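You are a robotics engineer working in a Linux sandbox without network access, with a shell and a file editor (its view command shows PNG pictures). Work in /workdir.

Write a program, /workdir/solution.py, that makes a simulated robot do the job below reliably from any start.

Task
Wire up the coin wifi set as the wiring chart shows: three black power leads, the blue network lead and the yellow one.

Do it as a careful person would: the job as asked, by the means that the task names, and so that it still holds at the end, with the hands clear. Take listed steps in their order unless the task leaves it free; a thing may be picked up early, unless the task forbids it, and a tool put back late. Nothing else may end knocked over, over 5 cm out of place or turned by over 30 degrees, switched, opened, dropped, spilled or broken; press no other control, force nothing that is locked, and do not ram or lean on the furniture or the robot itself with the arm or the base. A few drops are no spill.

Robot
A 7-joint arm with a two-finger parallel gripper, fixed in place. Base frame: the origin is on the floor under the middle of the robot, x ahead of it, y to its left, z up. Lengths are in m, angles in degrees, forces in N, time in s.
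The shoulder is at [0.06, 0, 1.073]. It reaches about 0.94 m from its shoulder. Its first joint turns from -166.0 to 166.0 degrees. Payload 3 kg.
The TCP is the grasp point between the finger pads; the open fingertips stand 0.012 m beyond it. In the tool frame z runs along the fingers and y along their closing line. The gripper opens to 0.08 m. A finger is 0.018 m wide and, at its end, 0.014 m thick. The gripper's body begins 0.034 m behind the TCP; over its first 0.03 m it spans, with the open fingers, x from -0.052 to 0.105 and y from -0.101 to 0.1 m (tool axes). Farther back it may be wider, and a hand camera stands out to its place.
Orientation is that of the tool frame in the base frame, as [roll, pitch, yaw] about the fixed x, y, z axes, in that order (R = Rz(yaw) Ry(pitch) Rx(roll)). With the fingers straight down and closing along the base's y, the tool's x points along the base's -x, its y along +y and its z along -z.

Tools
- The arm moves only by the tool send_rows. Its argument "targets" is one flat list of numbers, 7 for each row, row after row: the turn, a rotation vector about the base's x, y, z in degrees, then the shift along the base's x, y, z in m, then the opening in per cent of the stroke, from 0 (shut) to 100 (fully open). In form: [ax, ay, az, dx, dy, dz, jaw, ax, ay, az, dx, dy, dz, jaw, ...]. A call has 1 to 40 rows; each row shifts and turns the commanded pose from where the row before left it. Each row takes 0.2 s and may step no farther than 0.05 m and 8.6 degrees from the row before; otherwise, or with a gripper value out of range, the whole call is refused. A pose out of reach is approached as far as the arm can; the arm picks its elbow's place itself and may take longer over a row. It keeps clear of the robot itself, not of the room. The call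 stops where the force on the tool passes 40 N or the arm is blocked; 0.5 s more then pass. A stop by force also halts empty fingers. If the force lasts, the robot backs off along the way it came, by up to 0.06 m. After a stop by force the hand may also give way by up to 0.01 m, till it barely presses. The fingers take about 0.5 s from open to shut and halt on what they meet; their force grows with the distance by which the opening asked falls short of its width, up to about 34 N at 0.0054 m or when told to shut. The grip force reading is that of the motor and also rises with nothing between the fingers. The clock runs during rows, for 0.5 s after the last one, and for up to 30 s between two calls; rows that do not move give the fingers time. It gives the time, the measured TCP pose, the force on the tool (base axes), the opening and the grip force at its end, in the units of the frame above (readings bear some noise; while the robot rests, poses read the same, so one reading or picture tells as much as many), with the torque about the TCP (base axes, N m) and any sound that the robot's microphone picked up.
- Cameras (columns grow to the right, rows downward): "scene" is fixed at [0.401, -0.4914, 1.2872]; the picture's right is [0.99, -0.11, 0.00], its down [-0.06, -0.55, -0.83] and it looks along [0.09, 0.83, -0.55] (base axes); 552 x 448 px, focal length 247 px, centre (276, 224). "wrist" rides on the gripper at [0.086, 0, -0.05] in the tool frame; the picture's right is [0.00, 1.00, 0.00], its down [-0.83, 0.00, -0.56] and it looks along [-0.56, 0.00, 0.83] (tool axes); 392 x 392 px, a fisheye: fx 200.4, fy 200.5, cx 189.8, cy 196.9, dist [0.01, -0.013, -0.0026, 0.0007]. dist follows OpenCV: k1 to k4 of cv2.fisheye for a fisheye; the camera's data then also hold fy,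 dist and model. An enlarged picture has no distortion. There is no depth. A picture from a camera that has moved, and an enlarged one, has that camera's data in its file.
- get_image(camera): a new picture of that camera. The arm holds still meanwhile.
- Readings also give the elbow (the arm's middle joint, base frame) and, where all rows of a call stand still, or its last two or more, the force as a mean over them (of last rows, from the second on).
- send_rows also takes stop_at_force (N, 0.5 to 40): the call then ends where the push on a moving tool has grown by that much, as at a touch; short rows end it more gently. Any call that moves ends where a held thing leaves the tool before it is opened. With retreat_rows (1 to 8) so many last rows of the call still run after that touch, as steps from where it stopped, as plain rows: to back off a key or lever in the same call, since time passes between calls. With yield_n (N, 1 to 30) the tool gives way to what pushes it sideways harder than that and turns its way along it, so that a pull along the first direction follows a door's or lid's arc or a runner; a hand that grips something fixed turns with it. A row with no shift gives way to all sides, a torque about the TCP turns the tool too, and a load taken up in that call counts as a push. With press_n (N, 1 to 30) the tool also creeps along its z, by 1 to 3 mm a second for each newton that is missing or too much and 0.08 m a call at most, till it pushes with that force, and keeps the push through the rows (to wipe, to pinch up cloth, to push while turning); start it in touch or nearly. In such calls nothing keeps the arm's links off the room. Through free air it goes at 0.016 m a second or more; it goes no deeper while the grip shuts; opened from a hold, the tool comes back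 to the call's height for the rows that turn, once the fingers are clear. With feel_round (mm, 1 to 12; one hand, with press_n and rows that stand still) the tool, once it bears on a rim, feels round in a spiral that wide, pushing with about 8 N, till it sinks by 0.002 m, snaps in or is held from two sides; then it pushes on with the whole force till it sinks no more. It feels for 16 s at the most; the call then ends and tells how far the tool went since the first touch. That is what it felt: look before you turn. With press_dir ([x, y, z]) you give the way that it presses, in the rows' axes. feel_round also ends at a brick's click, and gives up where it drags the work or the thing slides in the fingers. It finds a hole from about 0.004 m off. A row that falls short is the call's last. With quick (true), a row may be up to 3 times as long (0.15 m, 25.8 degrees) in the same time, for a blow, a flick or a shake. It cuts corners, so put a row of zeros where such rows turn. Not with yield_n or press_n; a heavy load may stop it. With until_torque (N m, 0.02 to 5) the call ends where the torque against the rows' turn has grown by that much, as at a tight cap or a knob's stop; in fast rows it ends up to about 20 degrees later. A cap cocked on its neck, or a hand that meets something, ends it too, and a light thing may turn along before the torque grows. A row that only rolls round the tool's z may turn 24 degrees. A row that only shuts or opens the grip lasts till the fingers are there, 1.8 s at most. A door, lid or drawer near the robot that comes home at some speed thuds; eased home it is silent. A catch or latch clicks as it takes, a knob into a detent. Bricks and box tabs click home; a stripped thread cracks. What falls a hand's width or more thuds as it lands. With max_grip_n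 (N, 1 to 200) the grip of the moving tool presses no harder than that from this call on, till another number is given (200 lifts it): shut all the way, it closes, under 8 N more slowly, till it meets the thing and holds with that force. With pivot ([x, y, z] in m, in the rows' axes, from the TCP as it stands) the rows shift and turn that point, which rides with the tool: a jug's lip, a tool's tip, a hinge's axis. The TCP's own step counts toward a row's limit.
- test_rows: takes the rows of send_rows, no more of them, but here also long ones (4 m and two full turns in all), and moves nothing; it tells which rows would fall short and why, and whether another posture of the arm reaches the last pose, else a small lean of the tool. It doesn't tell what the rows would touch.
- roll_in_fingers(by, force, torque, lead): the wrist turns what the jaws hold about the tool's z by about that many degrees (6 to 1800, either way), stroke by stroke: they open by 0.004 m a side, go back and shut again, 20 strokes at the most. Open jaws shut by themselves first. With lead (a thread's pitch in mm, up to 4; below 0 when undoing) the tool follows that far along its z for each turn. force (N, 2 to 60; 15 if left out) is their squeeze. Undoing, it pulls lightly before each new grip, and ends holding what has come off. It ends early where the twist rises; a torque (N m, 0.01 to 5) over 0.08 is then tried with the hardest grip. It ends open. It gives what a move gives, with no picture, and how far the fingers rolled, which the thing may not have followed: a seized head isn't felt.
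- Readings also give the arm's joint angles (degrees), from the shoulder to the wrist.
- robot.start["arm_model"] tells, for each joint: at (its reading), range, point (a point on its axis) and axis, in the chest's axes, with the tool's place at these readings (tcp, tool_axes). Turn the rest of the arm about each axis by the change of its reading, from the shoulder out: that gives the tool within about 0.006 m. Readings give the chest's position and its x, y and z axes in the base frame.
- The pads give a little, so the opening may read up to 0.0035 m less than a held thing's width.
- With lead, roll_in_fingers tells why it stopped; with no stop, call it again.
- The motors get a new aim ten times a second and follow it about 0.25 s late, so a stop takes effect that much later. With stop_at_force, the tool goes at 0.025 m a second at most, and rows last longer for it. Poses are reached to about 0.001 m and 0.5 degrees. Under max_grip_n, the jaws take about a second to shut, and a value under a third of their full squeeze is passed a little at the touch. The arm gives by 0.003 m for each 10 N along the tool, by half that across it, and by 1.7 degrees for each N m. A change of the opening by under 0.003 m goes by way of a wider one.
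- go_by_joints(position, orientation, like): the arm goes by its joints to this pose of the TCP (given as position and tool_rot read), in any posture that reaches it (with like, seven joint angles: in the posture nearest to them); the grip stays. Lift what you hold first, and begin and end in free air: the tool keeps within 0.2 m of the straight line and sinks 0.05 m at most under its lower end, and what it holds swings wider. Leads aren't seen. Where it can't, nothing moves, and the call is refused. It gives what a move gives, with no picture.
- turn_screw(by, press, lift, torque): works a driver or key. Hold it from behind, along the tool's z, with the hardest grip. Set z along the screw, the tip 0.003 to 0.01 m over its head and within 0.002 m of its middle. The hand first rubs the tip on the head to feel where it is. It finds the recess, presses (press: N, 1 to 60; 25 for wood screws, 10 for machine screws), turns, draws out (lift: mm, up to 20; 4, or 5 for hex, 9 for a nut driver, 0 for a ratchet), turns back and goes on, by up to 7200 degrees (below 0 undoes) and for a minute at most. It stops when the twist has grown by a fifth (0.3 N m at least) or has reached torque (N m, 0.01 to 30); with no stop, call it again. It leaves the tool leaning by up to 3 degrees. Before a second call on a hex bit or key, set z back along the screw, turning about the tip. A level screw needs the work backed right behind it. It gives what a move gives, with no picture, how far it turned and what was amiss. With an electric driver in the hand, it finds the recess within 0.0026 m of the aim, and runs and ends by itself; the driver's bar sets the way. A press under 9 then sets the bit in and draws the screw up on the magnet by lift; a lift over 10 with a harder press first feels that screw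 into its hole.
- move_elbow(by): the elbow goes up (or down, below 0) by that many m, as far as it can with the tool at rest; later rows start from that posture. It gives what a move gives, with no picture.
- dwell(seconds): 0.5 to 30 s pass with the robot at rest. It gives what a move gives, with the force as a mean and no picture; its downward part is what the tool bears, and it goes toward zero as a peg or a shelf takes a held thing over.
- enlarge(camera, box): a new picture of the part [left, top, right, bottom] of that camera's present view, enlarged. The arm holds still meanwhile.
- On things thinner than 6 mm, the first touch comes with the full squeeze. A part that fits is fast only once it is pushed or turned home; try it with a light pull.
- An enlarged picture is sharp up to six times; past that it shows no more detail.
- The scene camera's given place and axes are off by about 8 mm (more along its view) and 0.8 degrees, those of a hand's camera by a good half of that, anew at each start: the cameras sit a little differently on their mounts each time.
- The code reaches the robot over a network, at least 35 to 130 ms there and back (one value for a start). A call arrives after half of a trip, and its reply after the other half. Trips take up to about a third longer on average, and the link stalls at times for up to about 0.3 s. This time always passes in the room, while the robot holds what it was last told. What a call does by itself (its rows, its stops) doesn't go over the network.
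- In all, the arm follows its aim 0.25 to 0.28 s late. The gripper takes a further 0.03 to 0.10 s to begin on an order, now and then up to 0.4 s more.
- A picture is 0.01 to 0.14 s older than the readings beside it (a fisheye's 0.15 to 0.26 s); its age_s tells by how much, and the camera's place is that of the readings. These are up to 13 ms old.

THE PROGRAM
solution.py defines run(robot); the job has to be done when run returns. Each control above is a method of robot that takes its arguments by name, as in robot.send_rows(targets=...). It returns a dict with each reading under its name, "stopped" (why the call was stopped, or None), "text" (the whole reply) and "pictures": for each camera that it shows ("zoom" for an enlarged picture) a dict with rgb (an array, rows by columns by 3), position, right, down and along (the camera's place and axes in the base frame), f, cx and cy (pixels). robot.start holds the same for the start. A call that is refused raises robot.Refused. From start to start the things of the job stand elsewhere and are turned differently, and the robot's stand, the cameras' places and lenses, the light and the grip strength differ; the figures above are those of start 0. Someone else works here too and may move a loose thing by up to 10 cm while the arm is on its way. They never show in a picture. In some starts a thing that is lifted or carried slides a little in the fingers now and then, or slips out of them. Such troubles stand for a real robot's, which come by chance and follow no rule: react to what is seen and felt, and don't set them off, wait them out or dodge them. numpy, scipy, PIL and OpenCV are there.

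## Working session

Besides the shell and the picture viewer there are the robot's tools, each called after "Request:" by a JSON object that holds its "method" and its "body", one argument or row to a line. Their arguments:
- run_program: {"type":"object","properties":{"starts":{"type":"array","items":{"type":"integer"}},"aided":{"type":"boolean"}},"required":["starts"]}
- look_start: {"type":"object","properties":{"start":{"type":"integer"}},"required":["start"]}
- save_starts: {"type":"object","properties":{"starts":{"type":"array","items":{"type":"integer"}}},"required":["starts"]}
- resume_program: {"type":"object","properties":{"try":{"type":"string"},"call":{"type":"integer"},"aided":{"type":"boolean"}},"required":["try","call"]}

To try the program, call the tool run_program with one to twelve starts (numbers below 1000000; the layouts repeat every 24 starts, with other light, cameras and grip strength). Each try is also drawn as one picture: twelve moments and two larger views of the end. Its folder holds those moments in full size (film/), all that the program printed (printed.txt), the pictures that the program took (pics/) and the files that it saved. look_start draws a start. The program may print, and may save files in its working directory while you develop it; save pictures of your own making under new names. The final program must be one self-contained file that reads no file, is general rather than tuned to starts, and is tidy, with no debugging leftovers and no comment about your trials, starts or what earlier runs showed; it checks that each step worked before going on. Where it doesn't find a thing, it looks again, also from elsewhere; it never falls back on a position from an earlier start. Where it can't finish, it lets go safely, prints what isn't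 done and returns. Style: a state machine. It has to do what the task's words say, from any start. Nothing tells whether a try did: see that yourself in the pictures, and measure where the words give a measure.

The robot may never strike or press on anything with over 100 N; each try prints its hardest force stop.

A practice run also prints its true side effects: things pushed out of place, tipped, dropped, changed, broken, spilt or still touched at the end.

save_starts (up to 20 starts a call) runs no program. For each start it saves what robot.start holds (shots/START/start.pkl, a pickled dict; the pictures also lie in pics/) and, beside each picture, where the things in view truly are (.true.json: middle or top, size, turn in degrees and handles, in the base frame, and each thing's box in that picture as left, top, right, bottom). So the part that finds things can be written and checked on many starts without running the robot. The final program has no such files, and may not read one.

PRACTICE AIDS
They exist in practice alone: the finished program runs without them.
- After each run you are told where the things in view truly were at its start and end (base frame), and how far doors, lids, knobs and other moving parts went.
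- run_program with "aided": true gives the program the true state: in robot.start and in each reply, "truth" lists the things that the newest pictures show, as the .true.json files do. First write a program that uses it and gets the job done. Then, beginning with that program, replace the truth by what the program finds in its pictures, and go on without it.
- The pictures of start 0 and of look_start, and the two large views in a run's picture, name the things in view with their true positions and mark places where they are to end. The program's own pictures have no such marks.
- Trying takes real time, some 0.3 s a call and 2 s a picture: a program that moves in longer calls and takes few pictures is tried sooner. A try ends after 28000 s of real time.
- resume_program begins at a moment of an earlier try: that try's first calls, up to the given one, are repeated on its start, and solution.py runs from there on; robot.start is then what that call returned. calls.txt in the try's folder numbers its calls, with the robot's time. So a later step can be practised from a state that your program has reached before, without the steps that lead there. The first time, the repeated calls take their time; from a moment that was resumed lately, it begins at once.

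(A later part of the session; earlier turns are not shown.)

```bash
cd /workdir && cat src/h_job.py
```

```text
# ---------------------------------------------------------------- the job

# The wiring chart: the two sockets of each lead, by its colour.
CHART = {"black": [("hub 24 V", "aerial 24 V"), ("hub 9 V", "modem 9 V"), ("hub 5 V", "timer 5 V")],
         "blue": [("modem LAN", "timer NET IN")], "yellow": [("timer NET OUT", "aerial LAN")]}
TRIES = 20                  # for each lead
HOME = -0.0135              # a plug's middle when it is fully in
CARRY_Z = 0.06
AHEAD = np.array([1.0, 0.0, 0.0])
LEANS = [(0, 0), (5, 0), (9, 0), (13, 0), (14, 8), (16, 12), (20, 14)]      # pitch and roll of the hand at ever farther sockets
SEATED_GRIP = np.array([0.004, 0, -0.007])      # from the TCP to the middle of a plug that is gripped in its socket

# Camera place and hand pitch for a look over the whole table.
LOOKOUTS = [((-0.15, 0.12, 0.45), -26), ((-0.21, 0.19, 0.45), -19), ((-0.19, 0.05, 0.45), -21)]

# Camera place, hand angles and devices for the pictures that fix the row and the camera's mount.
SURVEY = [((-0.20, 0.33, 0.17), (0, 15, 0), ("modem", "hub")), ((-0.15, 0.28, 0.19), (40, -15, 0), ("modem",)),
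          ((-0.15, 0.28, 0.17), (-45, 0, 10), ("hub",)), ((-0.17, 0.10, 0.12), (0, 20, -15), ("hub", "timer")),
          ((-0.17, -0.06, 0.22), (30, -15, 0), ("timer",)), ((-0.17, -0.10, 0.15), (-25, 10, 15), ("timer", "aerial"))]


def seated(colour, socket):
    return Plug(colour, socket_place(socket) + HOME * AHEAD, 0, 1.0)


def other_end(socket):
    return next(b if a == socket else a for wires in CHART.values() for a, b in wires if socket in (a, b))


def shut_in(plug, socket):
    """Whether a plug in the socket would hang over this one."""
    return plug.p[0] > -0.1 and abs(plug.p[1] - SOCKETS[socket][1]) < 0.035


def peril(plug):
    """From 0 to 2: how surely a plug and its half of the lead would slide over the table's edge if left alone."""
    return ramp(fold([plug])[0], TABLE_EDGE + 0.01, TABLE_EDGE - 0.01) * (1 + ramp(plug.p[0], TABLE_EDGE + 0.1, TABLE_EDGE + 0.02))


class Step:
    """One thing to do with a lead: the state that begins it, the plug, its mate and where the plug is to go."""

    def __init__(self, cost, state, plug, mate, grasp, socket=None):
        self.cost, self.state, self.plug, self.mate, self.grasp, self.socket = cost, state, plug, mate, grasp, socket
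        self.fold = fold([plug])            # what the cable swings about
        self.askew = False                  # whether a network plug turned out not to lie flat
        self.droop = 0                      # how far the tip of a power plug is taken to point down in the fingers
        self.line = None                    # the course of a lead that is pinched
        self.landing = None                 # where the mate is to lie if the lead is hoisted
        self.shunned = np.zeros((0, 2))     # places that the plug has to keep away from


class Job:
    """A state machine: each state is a method that returns the next one, or None at the end."""

    def __init__(self, robot):
        self.arm, self.pairing = Arm(robot), Pairing()
        self.plugged, self.loose = {}, []           # plugs by their socket, and those on the table
        self.doubtful, self.felt = [], set()        # sockets to be checked by touch, and those that were
        self.failures, self.pinches = [], []        # plugs that could not be taken, and spots that were pinched
        self.unplugged, self.straightened = [], set()       # sockets that were emptied again, and leads just pulled straight
        self.tries, self.idle_looks = {wire: 0 for wires in CHART.values() for wire in wires}, 0
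        self.sheet = self.step = self.held = None

    # ------------------------------------------------ helpers

    def room(self):
        return Room(self.plugged.values())

    def plugs(self):
        return [*self.plugged.values(), *self.loose]

    def pairs(self, colour):
        """The two plugs of each lead of a colour; None stands for one that isn't seen."""
        if colour == "black":
            return self.pairing.pairs()
        return [([plug for plug in self.plugs() if plug.colour == colour] + [None, None])[:2]]

    def mate(self, plug):
        return next((a if b is plug else b for a, b in self.pairs(plug.colour) if plug in (a, b)), None)

    def empty(self, wire):
        return [socket for socket in wire if socket not in self.plugged]

    def pose_at(self, socket, held=SEATED_GRIP):
        """The hand's place and angles with a plug in the socket: upright, or leaning towards the shoulder to reach it."""
        p = socket_place(socket) + HOME * AHEAD
        side = np.sign(p[1] - self.arm.frame.local(SHOULDER)[1]) * (SOCKETS[socket][0] == "power")
        for pitch, roll in LEANS:
            angles = np.array([0, pitch, side * roll], float)
            if self.arm.reaches(p - SEATED_GRIP, angles):
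                break
        return p - turn(AHEAD, angles[2]) @ held, angles

    def pitch_at(self, socket):
        return self.pose_at(socket)[1][1]

    def has_failed(self, plug):
        """How often a plug could not be taken from where it lies."""
        return sum(old.offset(plug) < 0.01 for old in self.failures)

    def plan_grasp(self, plug, pitch=0.0):
        grasp = plan_grasp(self.sheet, relief(self.sheet, plug, self.plugs()), self.room(), self.arm, plug, pitch)
        if grasp:
            grasp.cost += REMEDY_COST * self.has_failed(plug)
        return grasp

    def plan_pinch(self, plug, mate):
        """A step that moves a plug by its cable, pinched as near to the plug as the fingers have room; or None."""
        line, heights = course(self.sheet, plug, mate, self.plugs()), relief(self.sheet, plug, self.plugs())
        colour, room, best = (plug or mate).colour, self.room(), None
        for k in range(int((PLUG_LENGTH + 0.018) / STRIDE), min(len(line) - 4, int(0.75 * CABLE_LENGTH[colour] / STRIDE))):
            cost = 15 * (k * STRIDE - PLUG_LENGTH) + 3 * sum(np.linalg.norm(line[k] - old) < 0.02 for old in self.pinches)
            if not best or PINCH_COST[KIND[colour]] + cost < best.grasp.cost:
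                grasp = pinch_at(self.sheet, heights, room, self.arm, colour, line[k], bearing(line[k - 3] - line[k + 3]))
                if grasp:
                    grasp.cost += cost
                    best = Step(0.9, self.pinch, plug or Plug(colour, np.r_[line[8], PLUG_Z], 0), mate, grasp)
                    best.line = line
        return best

    def plan_landing(self, step, plug, pivot, radius, margin=0.06, reach=0.72, taut=False):
        """Where a plug is best laid down in this step, out of the way of the leads that come before its own."""
        shunned = [step.shunned]
        for colour in itertools.takewhile(plug.colour.__ne__, CHART):
            for a, b in filter(self.empty, CHART[colour]):
                shunned += [np.linspace(stub(a), stub(b), 20) - [out, 0] for out in (0.02, 0.06, 0.1)]
        tethers = [(self.arm.frame.local(SHOULDER), 0, reach)]
        if taut:
            tethers.append((pivot, radius - 0.005, radius + 0.005))
        elif step.mate in self.plugged.values():
            tethers.append((step.mate.p, 0, CABLE_LENGTH[plug.colour] - 0.02))
        others = [p for p in self.loose if p is not step.plug and (p is not step.mate or plug is step.plug)]
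        heights = relief(self.sheet, step.plug, self.plugs())
        return plan_landing(self.sheet, heights, plug, pivot, radius, margin, tethers, others, np.vstack(shunned))

    def plan_hoist(self, step):
        """The step, made to lift the whole lead by its plug and lay it out afresh."""
        length, near = CABLE_LENGTH[step.plug.colour], Plug(step.plug.colour, np.r_[stub(other_end(step.socket)), PLUG_Z], 0)
        pivot, margin = stub(step.socket) - [0.06, 0], 0.12 if near.kind == "power" else 0.08
        step.landing = self.plan_landing(step, near, pivot, 0.82 * length, margin, min(1.15 - length, 0.72))
        step.cost = 0.1 * (step.grasp.cost - step.landing.score)
        return step

    def plan_unplug(self, plug, mate):
        socket = next(name for name, inside in self.plugged.items() if inside is plug)
        grasp = Grasp(7 + 3 * self.unplugged.count(socket), *self.pose_at(socket), 2 * HALF_WIDTH[plug.kind] + 0.01)
        return Step(0, self.unplug, plug, mate, grasp, socket)

    def travel(self, p, angles, height=0.085, arch=0.0, step=0.035, **options):
        arm = self.arm
        angles = np.r_[arm.wrist_yaw(p, angles[0]), angles[1:]]
        for _ in range(3):
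            stops = self.room().route((arm.p, arm.angles), (p, angles), arm.opening, height, arch)
            if arm.send(arm.rows(stops, step), **options) or arm.stopped:
                break
            arm.move(np.r_[min(arm.p[0], -0.1), arm.p[1], max(arm.p[2], 0.13)], (arm.angles[0], 0, 0), stop_at_force=5)
            if arm.p[2] > 0.08:
                arm.relax()
        return not arm.stopped and np.linalg.norm(arm.p - p) < 0.01

    def carry_to(self, p, yaw, **options):
        """Take what is held there in an arch, so that its cable swings over the other leads."""
        angles, arch = (yaw, self.step.grasp.angles[1], 0), 0.2 * CABLE_LENGTH[self.step.plug.colour]
        return self.travel(p, angles, CARRY_Z, arch, 0.02, **options)

    def point_camera(self, place, angles):
        self.travel(np.array(place) - hand_axes(*angles) @ CAMERA, angles)
        if self.arm.p[2] > 0.3:
            self.arm.relax()
        return self.arm.look()

    def close_up(self, grasp):
        """A sheet of the table round a grasp, seen from just above it."""
        arm, room, angles = self.arm, self.room(), np.array([grasp.angles[0], 0, 0])
        arm.opening = grasp.opening
        for ahead in (0.045, 0.02, 0.0):
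            p = np.r_[(grasp.p + ahead * heading(angles[0]))[:2], 0.085]
            if room.lowest(p, angles, arm.opening) < 0.07:
                break
        self.travel(p, angles)
        view = arm.zoom(arm.look(), np.r_[grasp.p[:2], PLUG_Z] + block(-0.05, 0.05, 0.05, 0) @ turn(UP, angles[0]).T)
        return Sheet([view], arm.frame, grasp.p[:2] - 0.07, grasp.p[:2] + 0.07, 0.0004)

    def come_down(self, grasp):
        """Lower the open fingers into a grasp; False if something is in the way."""
        arm, above = self.arm, grasp.p + 0.014 * UP
        arm.opening, angles = grasp.opening, np.r_[arm.wrist_yaw(above, grasp.angles[0]), grasp.angles[1:]]
        if not (self.travel(above + 0.012 * UP, angles, height=0.07) and arm.settle(above, angles)):
            return False
        if abs(arm.angles - angles).max() > 3:
            return False
        if arm.move(grasp.p, angles, step=0.0012, stop_at_force=3) and np.linalg.norm(grasp.p - arm.p) > 0.0006:
            arm.move(grasp.p, angles, stop_at_force=3)
        reached = arm.p[2] < grasp.top
        if reached and (arm.stopped or arm.force[2] > 2):
            arm.move(arm.p + 0.0007 * UP)
        return reached

    def shut_on_plug(self):
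        """Shut lightly, and squeeze only if the plug alone is between the fingers."""
        arm, step = self.arm, self.step
        arm.grip(0, 8)
        widest = 0.0132 if step.plug.kind == "power" else 0.0162 if step.grasp.cost > 1 else 0.019
        if 0.009 < arm.gap < widest:
            arm.grip(0)
        step.askew = step.plug.kind == "net" and not 0.0126 < arm.gap < 0.0158
        return 0.009 < arm.gap < widest

    def shed(self):
        """Tip the held plug's tail down, so that a cable that lies across it slides off."""
        arm, sign = self.arm, -1 if self.step.grasp.backwards else 1
        p = np.r_[min(arm.p[0], -0.1), arm.p[1], 0.12]
        if self.travel(p, (np.clip(arm.angles[0], *(arm.wrist_middle(p) + np.array([-130, 130]))), 0, 0), CARRY_Z, step=0.015):
            for pitch in (55, 40, 25):
                tipped, level = (arm.angles[0], sign * pitch, 0), (arm.angles[0], 0, 0)
                room = arm.reaches(p, tipped) and self.room().lowest(p, tipped, arm.gap) < p[2] - 0.01
                if room and arm.can_follow([(p, tipped), (p, level)]):
                    arm.move(p, tipped)
                    arm.rest(1.0)
                    arm.move(p, level)
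                    break

    def holding(self):
        return self.arm.gap > 0.007

    def let_go(self, opening):
        """Open so far, rise clear of the devices and open fully, so that nothing rides along."""
        arm = self.arm
        arm.grip(opening)
        arm.move(np.r_[arm.p[:2], max(arm.p[2], 0.075)], step=0.012)
        arm.grip(STROKE)

    # ------------------------------------------------ finding things

    def find_devices(self):
        arm = self.arm
        views = [View(picture) for picture in arm.reply["pictures"].values()]
        arm.move(np.r_[arm.p[:2], 1.1])
        for way in (45, 0, -45, 90, -90, None):
            row, misfit = find_row(views)
            if misfit < 0.7:
                arm.move(row.world([-0.2, 0.1, 0.35]), (row.yaw, 0, 0))
                row, misfit = find_row([arm.look()])
                if misfit < 0.45:
                    arm.work_in(row)
                    return self.survey
            if way is not None:
                arm.move(0.4 * heading(way) + 1.15 * UP, (way, 15, 0))
                views = [arm.look()]
        print("The coin wifi set was not found.")
        return self.finish

    def survey(self):
        arm, sightings = self.arm, []
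        for nearer in (0.0, 0.02, -0.02):
            for place, angles, devices in SURVEY:
                wide = self.point_camera(place + nearer * UP, angles)
                for device in devices:
                    expected = {name: socket_place(name) for name in SOCKETS if name.startswith(device)}
                    view = arm.zoom(wide, np.vstack([p + block(0, 0, 0.025, 0.02) for p in expected.values()]))
                    sightings += [(view, *found) for found in find_sockets(view, arm.frame, expected, 0.025).items()]
            if len(sightings) >= 10:
                row, arm.mount, miss = adjust(sightings, arm.frame)
                arm.work_in(row)
                if len({name.split()[0] for (_, name, _), m in zip(sightings, miss) if m < 0.6}) >= 3 and np.median(miss) < 0.5:
                    return self.scan
        print("The sockets were not found.")
        return self.finish

    def scan(self):
        """Look over the whole table, from another place each time that a look has led to nothing."""
        arm, (place, pitch) = self.arm, LOOKOUTS[self.idle_looks % len(LOOKOUTS)]
        wide = self.point_camera(place, (0, pitch, 0))
        tiles = [arm.zoom(wide, [x, y, 0] + block(-0.11, 0.11, 0.116, 0))
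                 for y in place[1] + 0.216 * np.arange(-2, 3) for x in (-0.225, -0.08)]
        self.sheet = Sheet(tiles, arm.frame, (TABLE_EDGE - 0.01, place[1] - 0.54), (0.005, place[1] + 0.54), 0.0006)
        pops, arm.heard = arm.heard.count("pop"), ""
        if pops:
            self.felt.clear()
        bare = [socket for socket, plug in self.plugged.items()
< truncated lines 284-342 >
...re)):
            return []
        grasps = {plug: self.plan_grasp(plug) for plug, _ in ends if plug}
        limit = max(REMEDY_COST, min((grasp.cost for grasp in grasps.values() if grasp), default=np.inf))
        if limit > REMEDY_COST:
            remedies = [self.plan_pinch(*end) for end in ends] + unplugs
            remedies = [step for step in remedies if step and step.grasp.cost < limit]
            if remedies:
                step = min(remedies, key=lambda step: step.grasp.cost)
                return [self.plan_hoist(step) if step.socket else step]
        steps = []
        for (plug, mate), socket in itertools.product(ends, self.empty(wire)):
            if grasps.get(plug) and grasps[plug].cost <= limit and (mate or self.idle_looks):
                pitch = self.pitch_at(socket)
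                grasp = self.plan_grasp(plug, pitch) if pitch else None
                if not grasp or grasp.cost > limit + 1:
                    grasp = grasps[plug]
                cost = 0.15 * grasp.cost + 0.7 * (grasp.angles[1] < pitch) + self.harm(plug, mate, socket)
                step = Step(cost, self.make_way, plug, mate, grasp, socket)
                stuck = not mate or mate in grasps and mate.p[0] > -0.1 and (
                    not grasps[mate] or grasps[mate].cost > 8 or shut_in(mate, socket))
                steps.append(self.plan_hoist(step) if stuck else step)
        return steps

    def harm(self, plug, mate, socket):
        """How much plugging this in would cover or drag the plugs that are still loose."""
        leg = Leg([p for p in (plug, mate) if p in self.loose], socket)
        legs, cost = [leg], 0.0
        if mate in self.loose:
            legs.append(Leg([plug, mate], other_end(socket)))
            cost += 1.5 * leg.covers(mate) + 15 * leg.pull + 0.5 * (leg.swing(plug) > leg.swing(mate))
            cost += 5 * (mate.p[0] - plug.p[0]) + 4 * max(peril(mate) - max(peril(plug), 1.4), 0)
        for leg, p in itertools.product(legs, (p for p in self.loose if p not in (plug, mate))):
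            cost += 1.5 * leg.covers(p) + 0.5 * leg.covers(p, 0.27) if p.colour == plug.colour else 0.4 * leg.covers(p)
        return cost

    def make_way(self):
        """First lay a plug of another lead aside, if the next step would leave that lead with no end to take it by."""
        step = self.step
        for colour in CHART:
            for pair in self.pairs(colour):
                ends = sorted((plug for plug in pair if plug in self.loose), key=lambda plug: plug.p[0])
                if step.plug in pair or not any(shut_in(plug, step.socket) for plug in ends):
                    continue
                grasps = {plug: grasp for plug in ends for grasp in [self.plan_grasp(plug)] if grasp and grasp.cost < 8}
                if grasps and all(shut_in(plug, step.socket) for plug in grasps):
                    plug = min(grasps, key=lambda plug: grasps[plug].cost)
                    self.step = Step(0, None, plug, self.mate(plug), grasps[plug])
                    self.step.shunned = Leg([step.plug], step.socket).line
                    return self.approach
        return self.approach

    # ------------------------------------------------ bringing a plug into the open

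    def pinch(self):
        """Look at the cable from close by, and pinch it lightly."""
        arm, step = self.arm, self.step
        self.pinches.append(step.grasp.p[:2])
        sheet, flip = self.close_up(step.grasp), 180 * step.grasp.backwards
        xy, yaw = fit_cable(sheet, step.plug.colour, step.grasp.p[:2], step.grasp.angles[0] - flip)
        grasp = pinch_at(sheet, relief(sheet, None, []), self.room(), arm, step.plug.colour, xy, yaw)
        if not grasp:
            return self.choose
        step.grasp = grasp
        if self.come_down(grasp):
            arm.grip(0.002)
            if 0.0024 < arm.gap < 0.005:
                return self.shift
        self.let_go(0.016)
        return self.scan

    def shift(self):
        """Draw the plug out backwards and up, and lay it on a free place."""
        arm, step, line = self.arm, self.step, self.step.line
        k = np.linalg.norm(line - arm.p[:2], axis=1).argmin()
        ahead, pivot, yaw = k * STRIDE - PLUG_LENGTH / 2, line[:k + 60][-1], arm.angles[0] - 180 * step.grasp.backwards
        laid = self.plan_landing(step, step.plug, pivot, ahead + np.linalg.norm(line[k] - pivot))
        height, angles = 0.04 + 0.9 * min(ahead, 0.3), (laid.yaw + 180 * step.grasp.backwards, 0, 0)
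        end = laid.p - ahead * heading(laid.yaw) + 0.011 * UP
        top = np.r_[(laid.p - min(ahead, 0.05) * heading(laid.yaw))[:2], height]
        back = arm.p - 0.035 * heading(yaw) + 0.035 * UP
        back[0] = min(back[0], max(arm.p[0], -0.11))
        done = (arm.move(back, step=0.005, stop_at_force=5) and self.travel(top, angles, height, step=0.01, stop_at_force=5)
                and self.room().free([(arm.p, arm.angles), (end, arm.angles)], arm.opening)
                and arm.move(end, step=0.01, stop_at_force=4))
        if not done:
            arm.move(np.r_[arm.p[:2], max(0.02, self.room().lowest(arm.p, arm.angles, 0.02))], step=0.01, stop_at_force=4)
        self.pairing.moved(step.plug, laid if done else None)
        self.let_go(0.016)
        return self.scan

    # ------------------------------------------------ moving a plug by its body

    def approach(self):
        """Look at the plug again from close by, and plan its grasp from that."""
        step, plug = self.step, self.step.plug
        sheet = self.close_up(step.grasp)
        seen = fit_plug(sheet, plug, 0.011, 12)
        if seen.score < 0.3 or seen.offset(plug) > 0.013:
            self.failures.append(plug)
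            return self.scan
        others = [Plug(p.colour, p.p + seen.p - plug.p, p.yaw) for p in self.plugs() if p is not plug]
        grasp = plan_grasp(sheet, relief(sheet, seen, [seen, *others]), self.room(), self.arm, seen, step.grasp.angles[1])
        if not grasp or grasp.cost > max(step.grasp.cost + 3, REMEDY_COST):
            self.failures.append(plug)
            return self.choose
        plug.p, plug.yaw, step.grasp = seen.p, seen.yaw, grasp
        return self.take

    def take(self):
        arm, step, plug = self.arm, self.step, self.step.plug
        self.pairing.moved(plug, plug)
        if not (self.come_down(step.grasp) and self.shut_on_plug()):
            return self.give_up
        ready = step.socket and not step.grasp.backwards
        if ready and step.askew:
            if step.mate in self.plugged.values():
                self.straightened ^= {plug.colour}
                if plug.colour not in self.straightened:
                    self.let_go(step.grasp.opening)
                    self.step = self.plan_hoist(self.plan_unplug(step.mate, plug))
                    return self.unplug
            elif not self.has_failed(plug):
                return self.give_up
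        self.held = np.array([(plug.p - arm.p) @ heading(plug.yaw), 0, (plug.p[2] - arm.p[2]) / heading(arm.angles[2])[0]])
        arm.move(np.r_[arm.p[:2], 0.035], step=0.006)
        if lies_across(self.sheet, relief(self.sheet, plug, self.plugs()), plug, -0.09, -0.012):
            self.shed()
        if not self.holding():
            return self.give_up
        if ready and step.askew:
            return self.straighten if step.mate in self.plugged.values() else self.hoist
        if ready and step.grasp.angles[1] >= self.pitch_at(step.socket):
            return self.hoist if step.landing else self.carry
        return self.lay_down

    def give_up(self):
        """Leave the plug where it lies, and think the less of that grasp."""
        self.failures.append(self.step.plug)
        self.let_go(self.step.grasp.opening)
        return self.scan

    def unplug(self):
        """Draw a plug out of its socket, since that is the wrong one or since its mate can't be reached."""
        arm, step, self.held = self.arm, self.step, SEATED_GRIP
        socket = self.plan_unplug(step.plug, step.mate).socket
        self.unplugged.append(socket)
        if not (self.come_down(step.grasp) and self.shut_on_plug() and arm.move(np.r_[-0.05, arm.p[1:]], step=0.002)):
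            self.let_go(step.grasp.opening)
            return self.scan
        del self.plugged[socket]
        arm.heard = arm.heard.replace("pop", "", 1)
        return self.hoist if step.landing else self.lay_down

    def hoist(self):
        """Lift the plug until its whole lead hangs free, and trail that out so that the mate lies flat on a free place."""
        arm, step, length = self.arm, self.step, CABLE_LENGTH[self.step.plug.colour]
        landing, height = step.landing or self.plan_hoist(step).landing, length + 0.06
        foot, end = np.array([-0.17, np.clip(arm.p[1], -0.2, 0.3), 0.14]), landing.p - 0.8 * length * heading(landing.yaw)
        end = np.array([min(end[0], -0.12), end[1], 0.55 * height])
        yaw = wrap(landing.yaw + 180)
        yaw -= 90 * np.sign(yaw) * step.askew
        if not (self.carry_to(foot, yaw) and arm.move(np.r_[foot[:2], height], stop_at_force=5) and self.holding()):
            arm.move(foot, step=0.02)
            return self.lay_down
        arm.move(np.r_[(landing.p + 0.06 * heading(yaw))[:2], height], step=0.012)
        arm.rest(3.0)
        arm.move(end, step=0.012)
        self.pairing.moved(step.mate, landing)
        step.fold = (landing.p + end)[:2] / 2
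        return self.carry if self.holding() and not step.askew else self.lay_down

    def straighten(self):
        """Pull the lead straight from its plugged end, so that its own twist rolls the plug flat once it is let go."""
        arm, step, length = self.arm, self.step, CABLE_LENGTH[self.step.plug.colour] + 0.02
        step.fold = step.mate.rear()[:2]
        yaw = self.plan_landing(step, step.plug, step.fold, length, margin=0.05, taut=True).yaw
        slack, taut = (np.r_[step.fold, 0.05] + (length - less) * heading(yaw) for less in (0.1, 0.03))
        if not (self.carry_to(slack, yaw, stop_at_force=6) and arm.move(taut, step=0.005, stop_at_force=3)):
            return self.lay_down
        arm.press(heading(yaw), 2.5, 35)
        arm.move(np.r_[(arm.p - 0.008 * heading(yaw))[:2], 0.026], step=0.003, stop_at_force=4)
        self.let_go(0.03)
        return self.scan

    def carry(self):
        arm, (before, angles) = self.arm, self.pose_at(self.step.socket, self.held + 0.02 * AHEAD)
        angles[1] = min(angles[1] + self.step.droop, 27)
        if self.carry_to(np.r_[-0.075, before[1], CARRY_Z], 0):
            if arm.move(before, angles, step=0.008) and arm.settle(before, angles) and self.holding():
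                return self.insert
        return self.lay_down

    def insert(self):
        """Push the plug in, feeling for the hole if need be, until it snaps home."""
        arm, snaps = self.arm, self.arm.heard.count("snap")
        arm.move(arm.p + 0.027 * AHEAD, step=0.0015, stop_at_force=16)
        for spiral in (4, 7):
            if arm.heard.count("snap") == snaps and self.holding():
                arm.press(AHEAD, 18, 10, feel_round=spiral)
        return self.try_hold if arm.heard.count("snap") > snaps else self.withdraw

    def try_hold(self):
        """A plug that is home stands a light pull."""
        arm, x = self.arm, self.arm.p[0]
        arm.press(-AHEAD, 3, 5)
        if arm.p[0] < x - 0.005 or not self.holding():
            return self.withdraw
        arm.move(arm.p + 0.008 * AHEAD, step=0.001, stop_at_force=14)
        return self.leave_in

    def withdraw(self):
        """Back off. A kink may have held a power plug's tail up on the table, so that one is tried again with its tip raised."""
        self.arm.move(np.r_[-0.05, self.arm.p[1:]], step=0.005)
        if not self.holding():
            return self.leave_in
        if self.step.plug.kind == "power" and not self.step.droop:
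            self.step.droop, self.held = 20, self.held + [0.0015, 0, 0.004]
            return self.carry
        return self.lay_down

    def leave_in(self):
        """Leave the plug in its socket; one that has slipped from the fingers there is to be felt for."""
        step = self.step
        self.plugged[step.socket] = seated(step.plug.colour, step.socket)
        self.pairing.moved(step.plug, self.plugged[step.socket])
        if not self.holding():
            self.doubtful.append(step.socket)
        self.let_go(2 * HALF_WIDTH[step.plug.kind] + 0.008)
        return self.check_socket if self.doubtful else self.scan

    def lay_down(self):
        """Put the plug on a free place, from where it can be taken afresh."""
        arm, step, plug, flip = self.arm, self.step, self.step.plug, 180 * self.step.grasp.backwards
        if self.holding():
            plug.p = np.r_[arm.p[:2], PLUG_Z]
            laid = self.plan_landing(step, plug, step.fold, np.linalg.norm(plug.p[:2] - step.fold))
            self.carry_to(laid.p + 0.03 * UP, laid.yaw + flip)
        if self.holding():
            arm.move(np.r_[arm.p[:2], PLUG_Z + 0.001 - self.held[2]], step=0.002, stop_at_force=3)
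        self.pairing.moved(plug, Plug(plug.colour, np.r_[arm.p[:2], PLUG_Z], arm.angles[0] + flip) if self.holding() else None)
        self.let_go(0.024)
        return self.scan

    def check_socket(self):
        """Feel for a plug that may have been pulled out, and push it home if it is there."""
        arm, plug, self.held = self.arm, self.plugged[self.doubtful.pop()], SEATED_GRIP
        step = self.step = self.plan_unplug(plug, self.mate(plug))
        self.felt.add(step.socket)
        del self.plugged[step.socket]
        reached = self.come_down(step.grasp)
        if reached and self.shut_on_plug():
            arm.move(arm.p + 0.01 * AHEAD, step=0.001, stop_at_force=14)
            return self.try_hold
        if not reached or self.holding():
            self.plugged[step.socket] = plug
        else:
            self.pairing.moved(plug, None)
        self.let_go(step.grasp.opening)
        return self.check_socket if self.doubtful else self.scan

    def break_off(self):
        """Put down whatever is held, and get clear of it."""
        arm = self.arm
        if arm.opening < 0.005:
            arm.move(np.r_[min(arm.p[0], -0.1), arm.p[1:]], step=0.005)
            arm.move(np.r_[arm.p[:2], 0.02], (arm.angles[0], 0, 0), stop_at_force=3)
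        self.let_go(0.024)
        return self.finish

    def finish(self):
        for colour, wires in CHART.items():
            for a, b in filter(self.empty, wires):
                print(f"Not done: the {colour} lead from {a} to {b}.")


def run(robot):
    job = Job(robot)
    state = job.find_devices
    while state:
        try:
            state = state()
        except robot.Refused as refusal:
            print("The robot refused a call:", refusal)
            state = job.finish if state == job.break_off else job.break_off
```

```bash
cd /workdir && sed -n 280,345p src/h_job.py
```

```text
        pops, arm.heard = arm.heard.count("pop"), ""
        if pops:
            self.felt.clear()
        bare = [socket for socket, plug in self.plugged.items()
                if socket not in self.felt and fit_plug(self.sheet, plug, 0.006, 6).score < 0.05]
        self.doubtful = list(self.plugged) if pops > len(bare) else bare
        return self.check_socket if self.doubtful else self.sort_out

    def sort_out(self):
        """Find the loose plugs, and which of the black ones belong together."""
        self.loose = []
        for colour, wires in CHART.items():
            taken = [plug for plug in self.plugged.values() if plug.colour == colour]
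            if len(taken) < 2 * len(wires):
                self.loose += find_plugs(self.sheet, colour, 2 * len(wires) - len(taken), taken)
        if any(map(self.empty, CHART["black"])):
            self.pairing.update(self.sheet, self.plugs())
        return self.choose

    # ------------------------------------------------ deciding

    def choose(self):
        """Go on with the first colour that is open; only if a second look brings no way to do so, turn to a later one."""
        colours = [c for c, wires in CHART.items() if any(self.empty(w) and self.tries[w] < TRIES for w in wires)]
        for colour in colours if self.idle_looks else colours[:1]:
            steps = [(step.cost - self.urgency(pair), step, wire)
                     for pair, wire in self.share_out(colour) for step in self.steps(pair, wire)]
            if steps:
                _, self.step, wire = min(steps, key=lambda option: option[0])
                self.tries[wire], self.idle_looks = self.tries[wire] + 1, 0
                return self.step.state
        self.idle_looks += 1
        return self.scan if colours and self.idle_looks < len(LOOKOUTS) else self.finish

    def urgency(self, pair):
        """A lead that may slide off the table comes first; then one that is begun, so that leads don't get woven together."""
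        return 5 * max((peril(plug) for plug in pair if plug in self.loose), default=0) + 3 * any(
            plug in self.plugged.values() for plug in pair)

    def share_out(self, colour):
        """Give each lead of a colour the two sockets that it reaches with the least dragging."""
        def misfit(pair, wire):
            inside = {socket for socket, plug in self.plugged.items() if plug in pair}
            ends = [plug for plug in pair if plug in self.loose]
            if inside or not ends:
                return 10 * len(inside - set(wire))
            near, far = sorted(Leg(ends, socket).pull for socket in wire)
            return 3 * near + far

        pairs = self.pairs(colour)
        return zip(pairs, min(itertools.permutations(CHART[colour]), key=lambda wires: sum(map(misfit, pairs, wires))))

    def steps(self, pair, wire):
        """The ways to bring one lead on: to plug in one of its ends, or else to bring one into the open."""
        if self.tries[wire] >= TRIES:
            return []
        ends = [(plug, mate) for plug, mate in (pair, pair[::-1]) if plug in self.loose or mate and not plug and self.idle_looks]
        unplugs = [self.plan_unplug(plug, mate) for plug, mate in (pair, pair[::-1]) if plug in self.plugged.values()]
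        for step in unplugs:
            if step.socket not in wire:
                step.cost, step.socket = -1, None
                return [step]
        if not (ends and self.empty(wire)):
            return []
        grasps = {plug: self.plan_grasp(plug) for plug, _ in ends if plug}
        limit = max(REMEDY_COST, min((grasp.cost for grasp in grasps.values() if grasp), default=np.inf))
```

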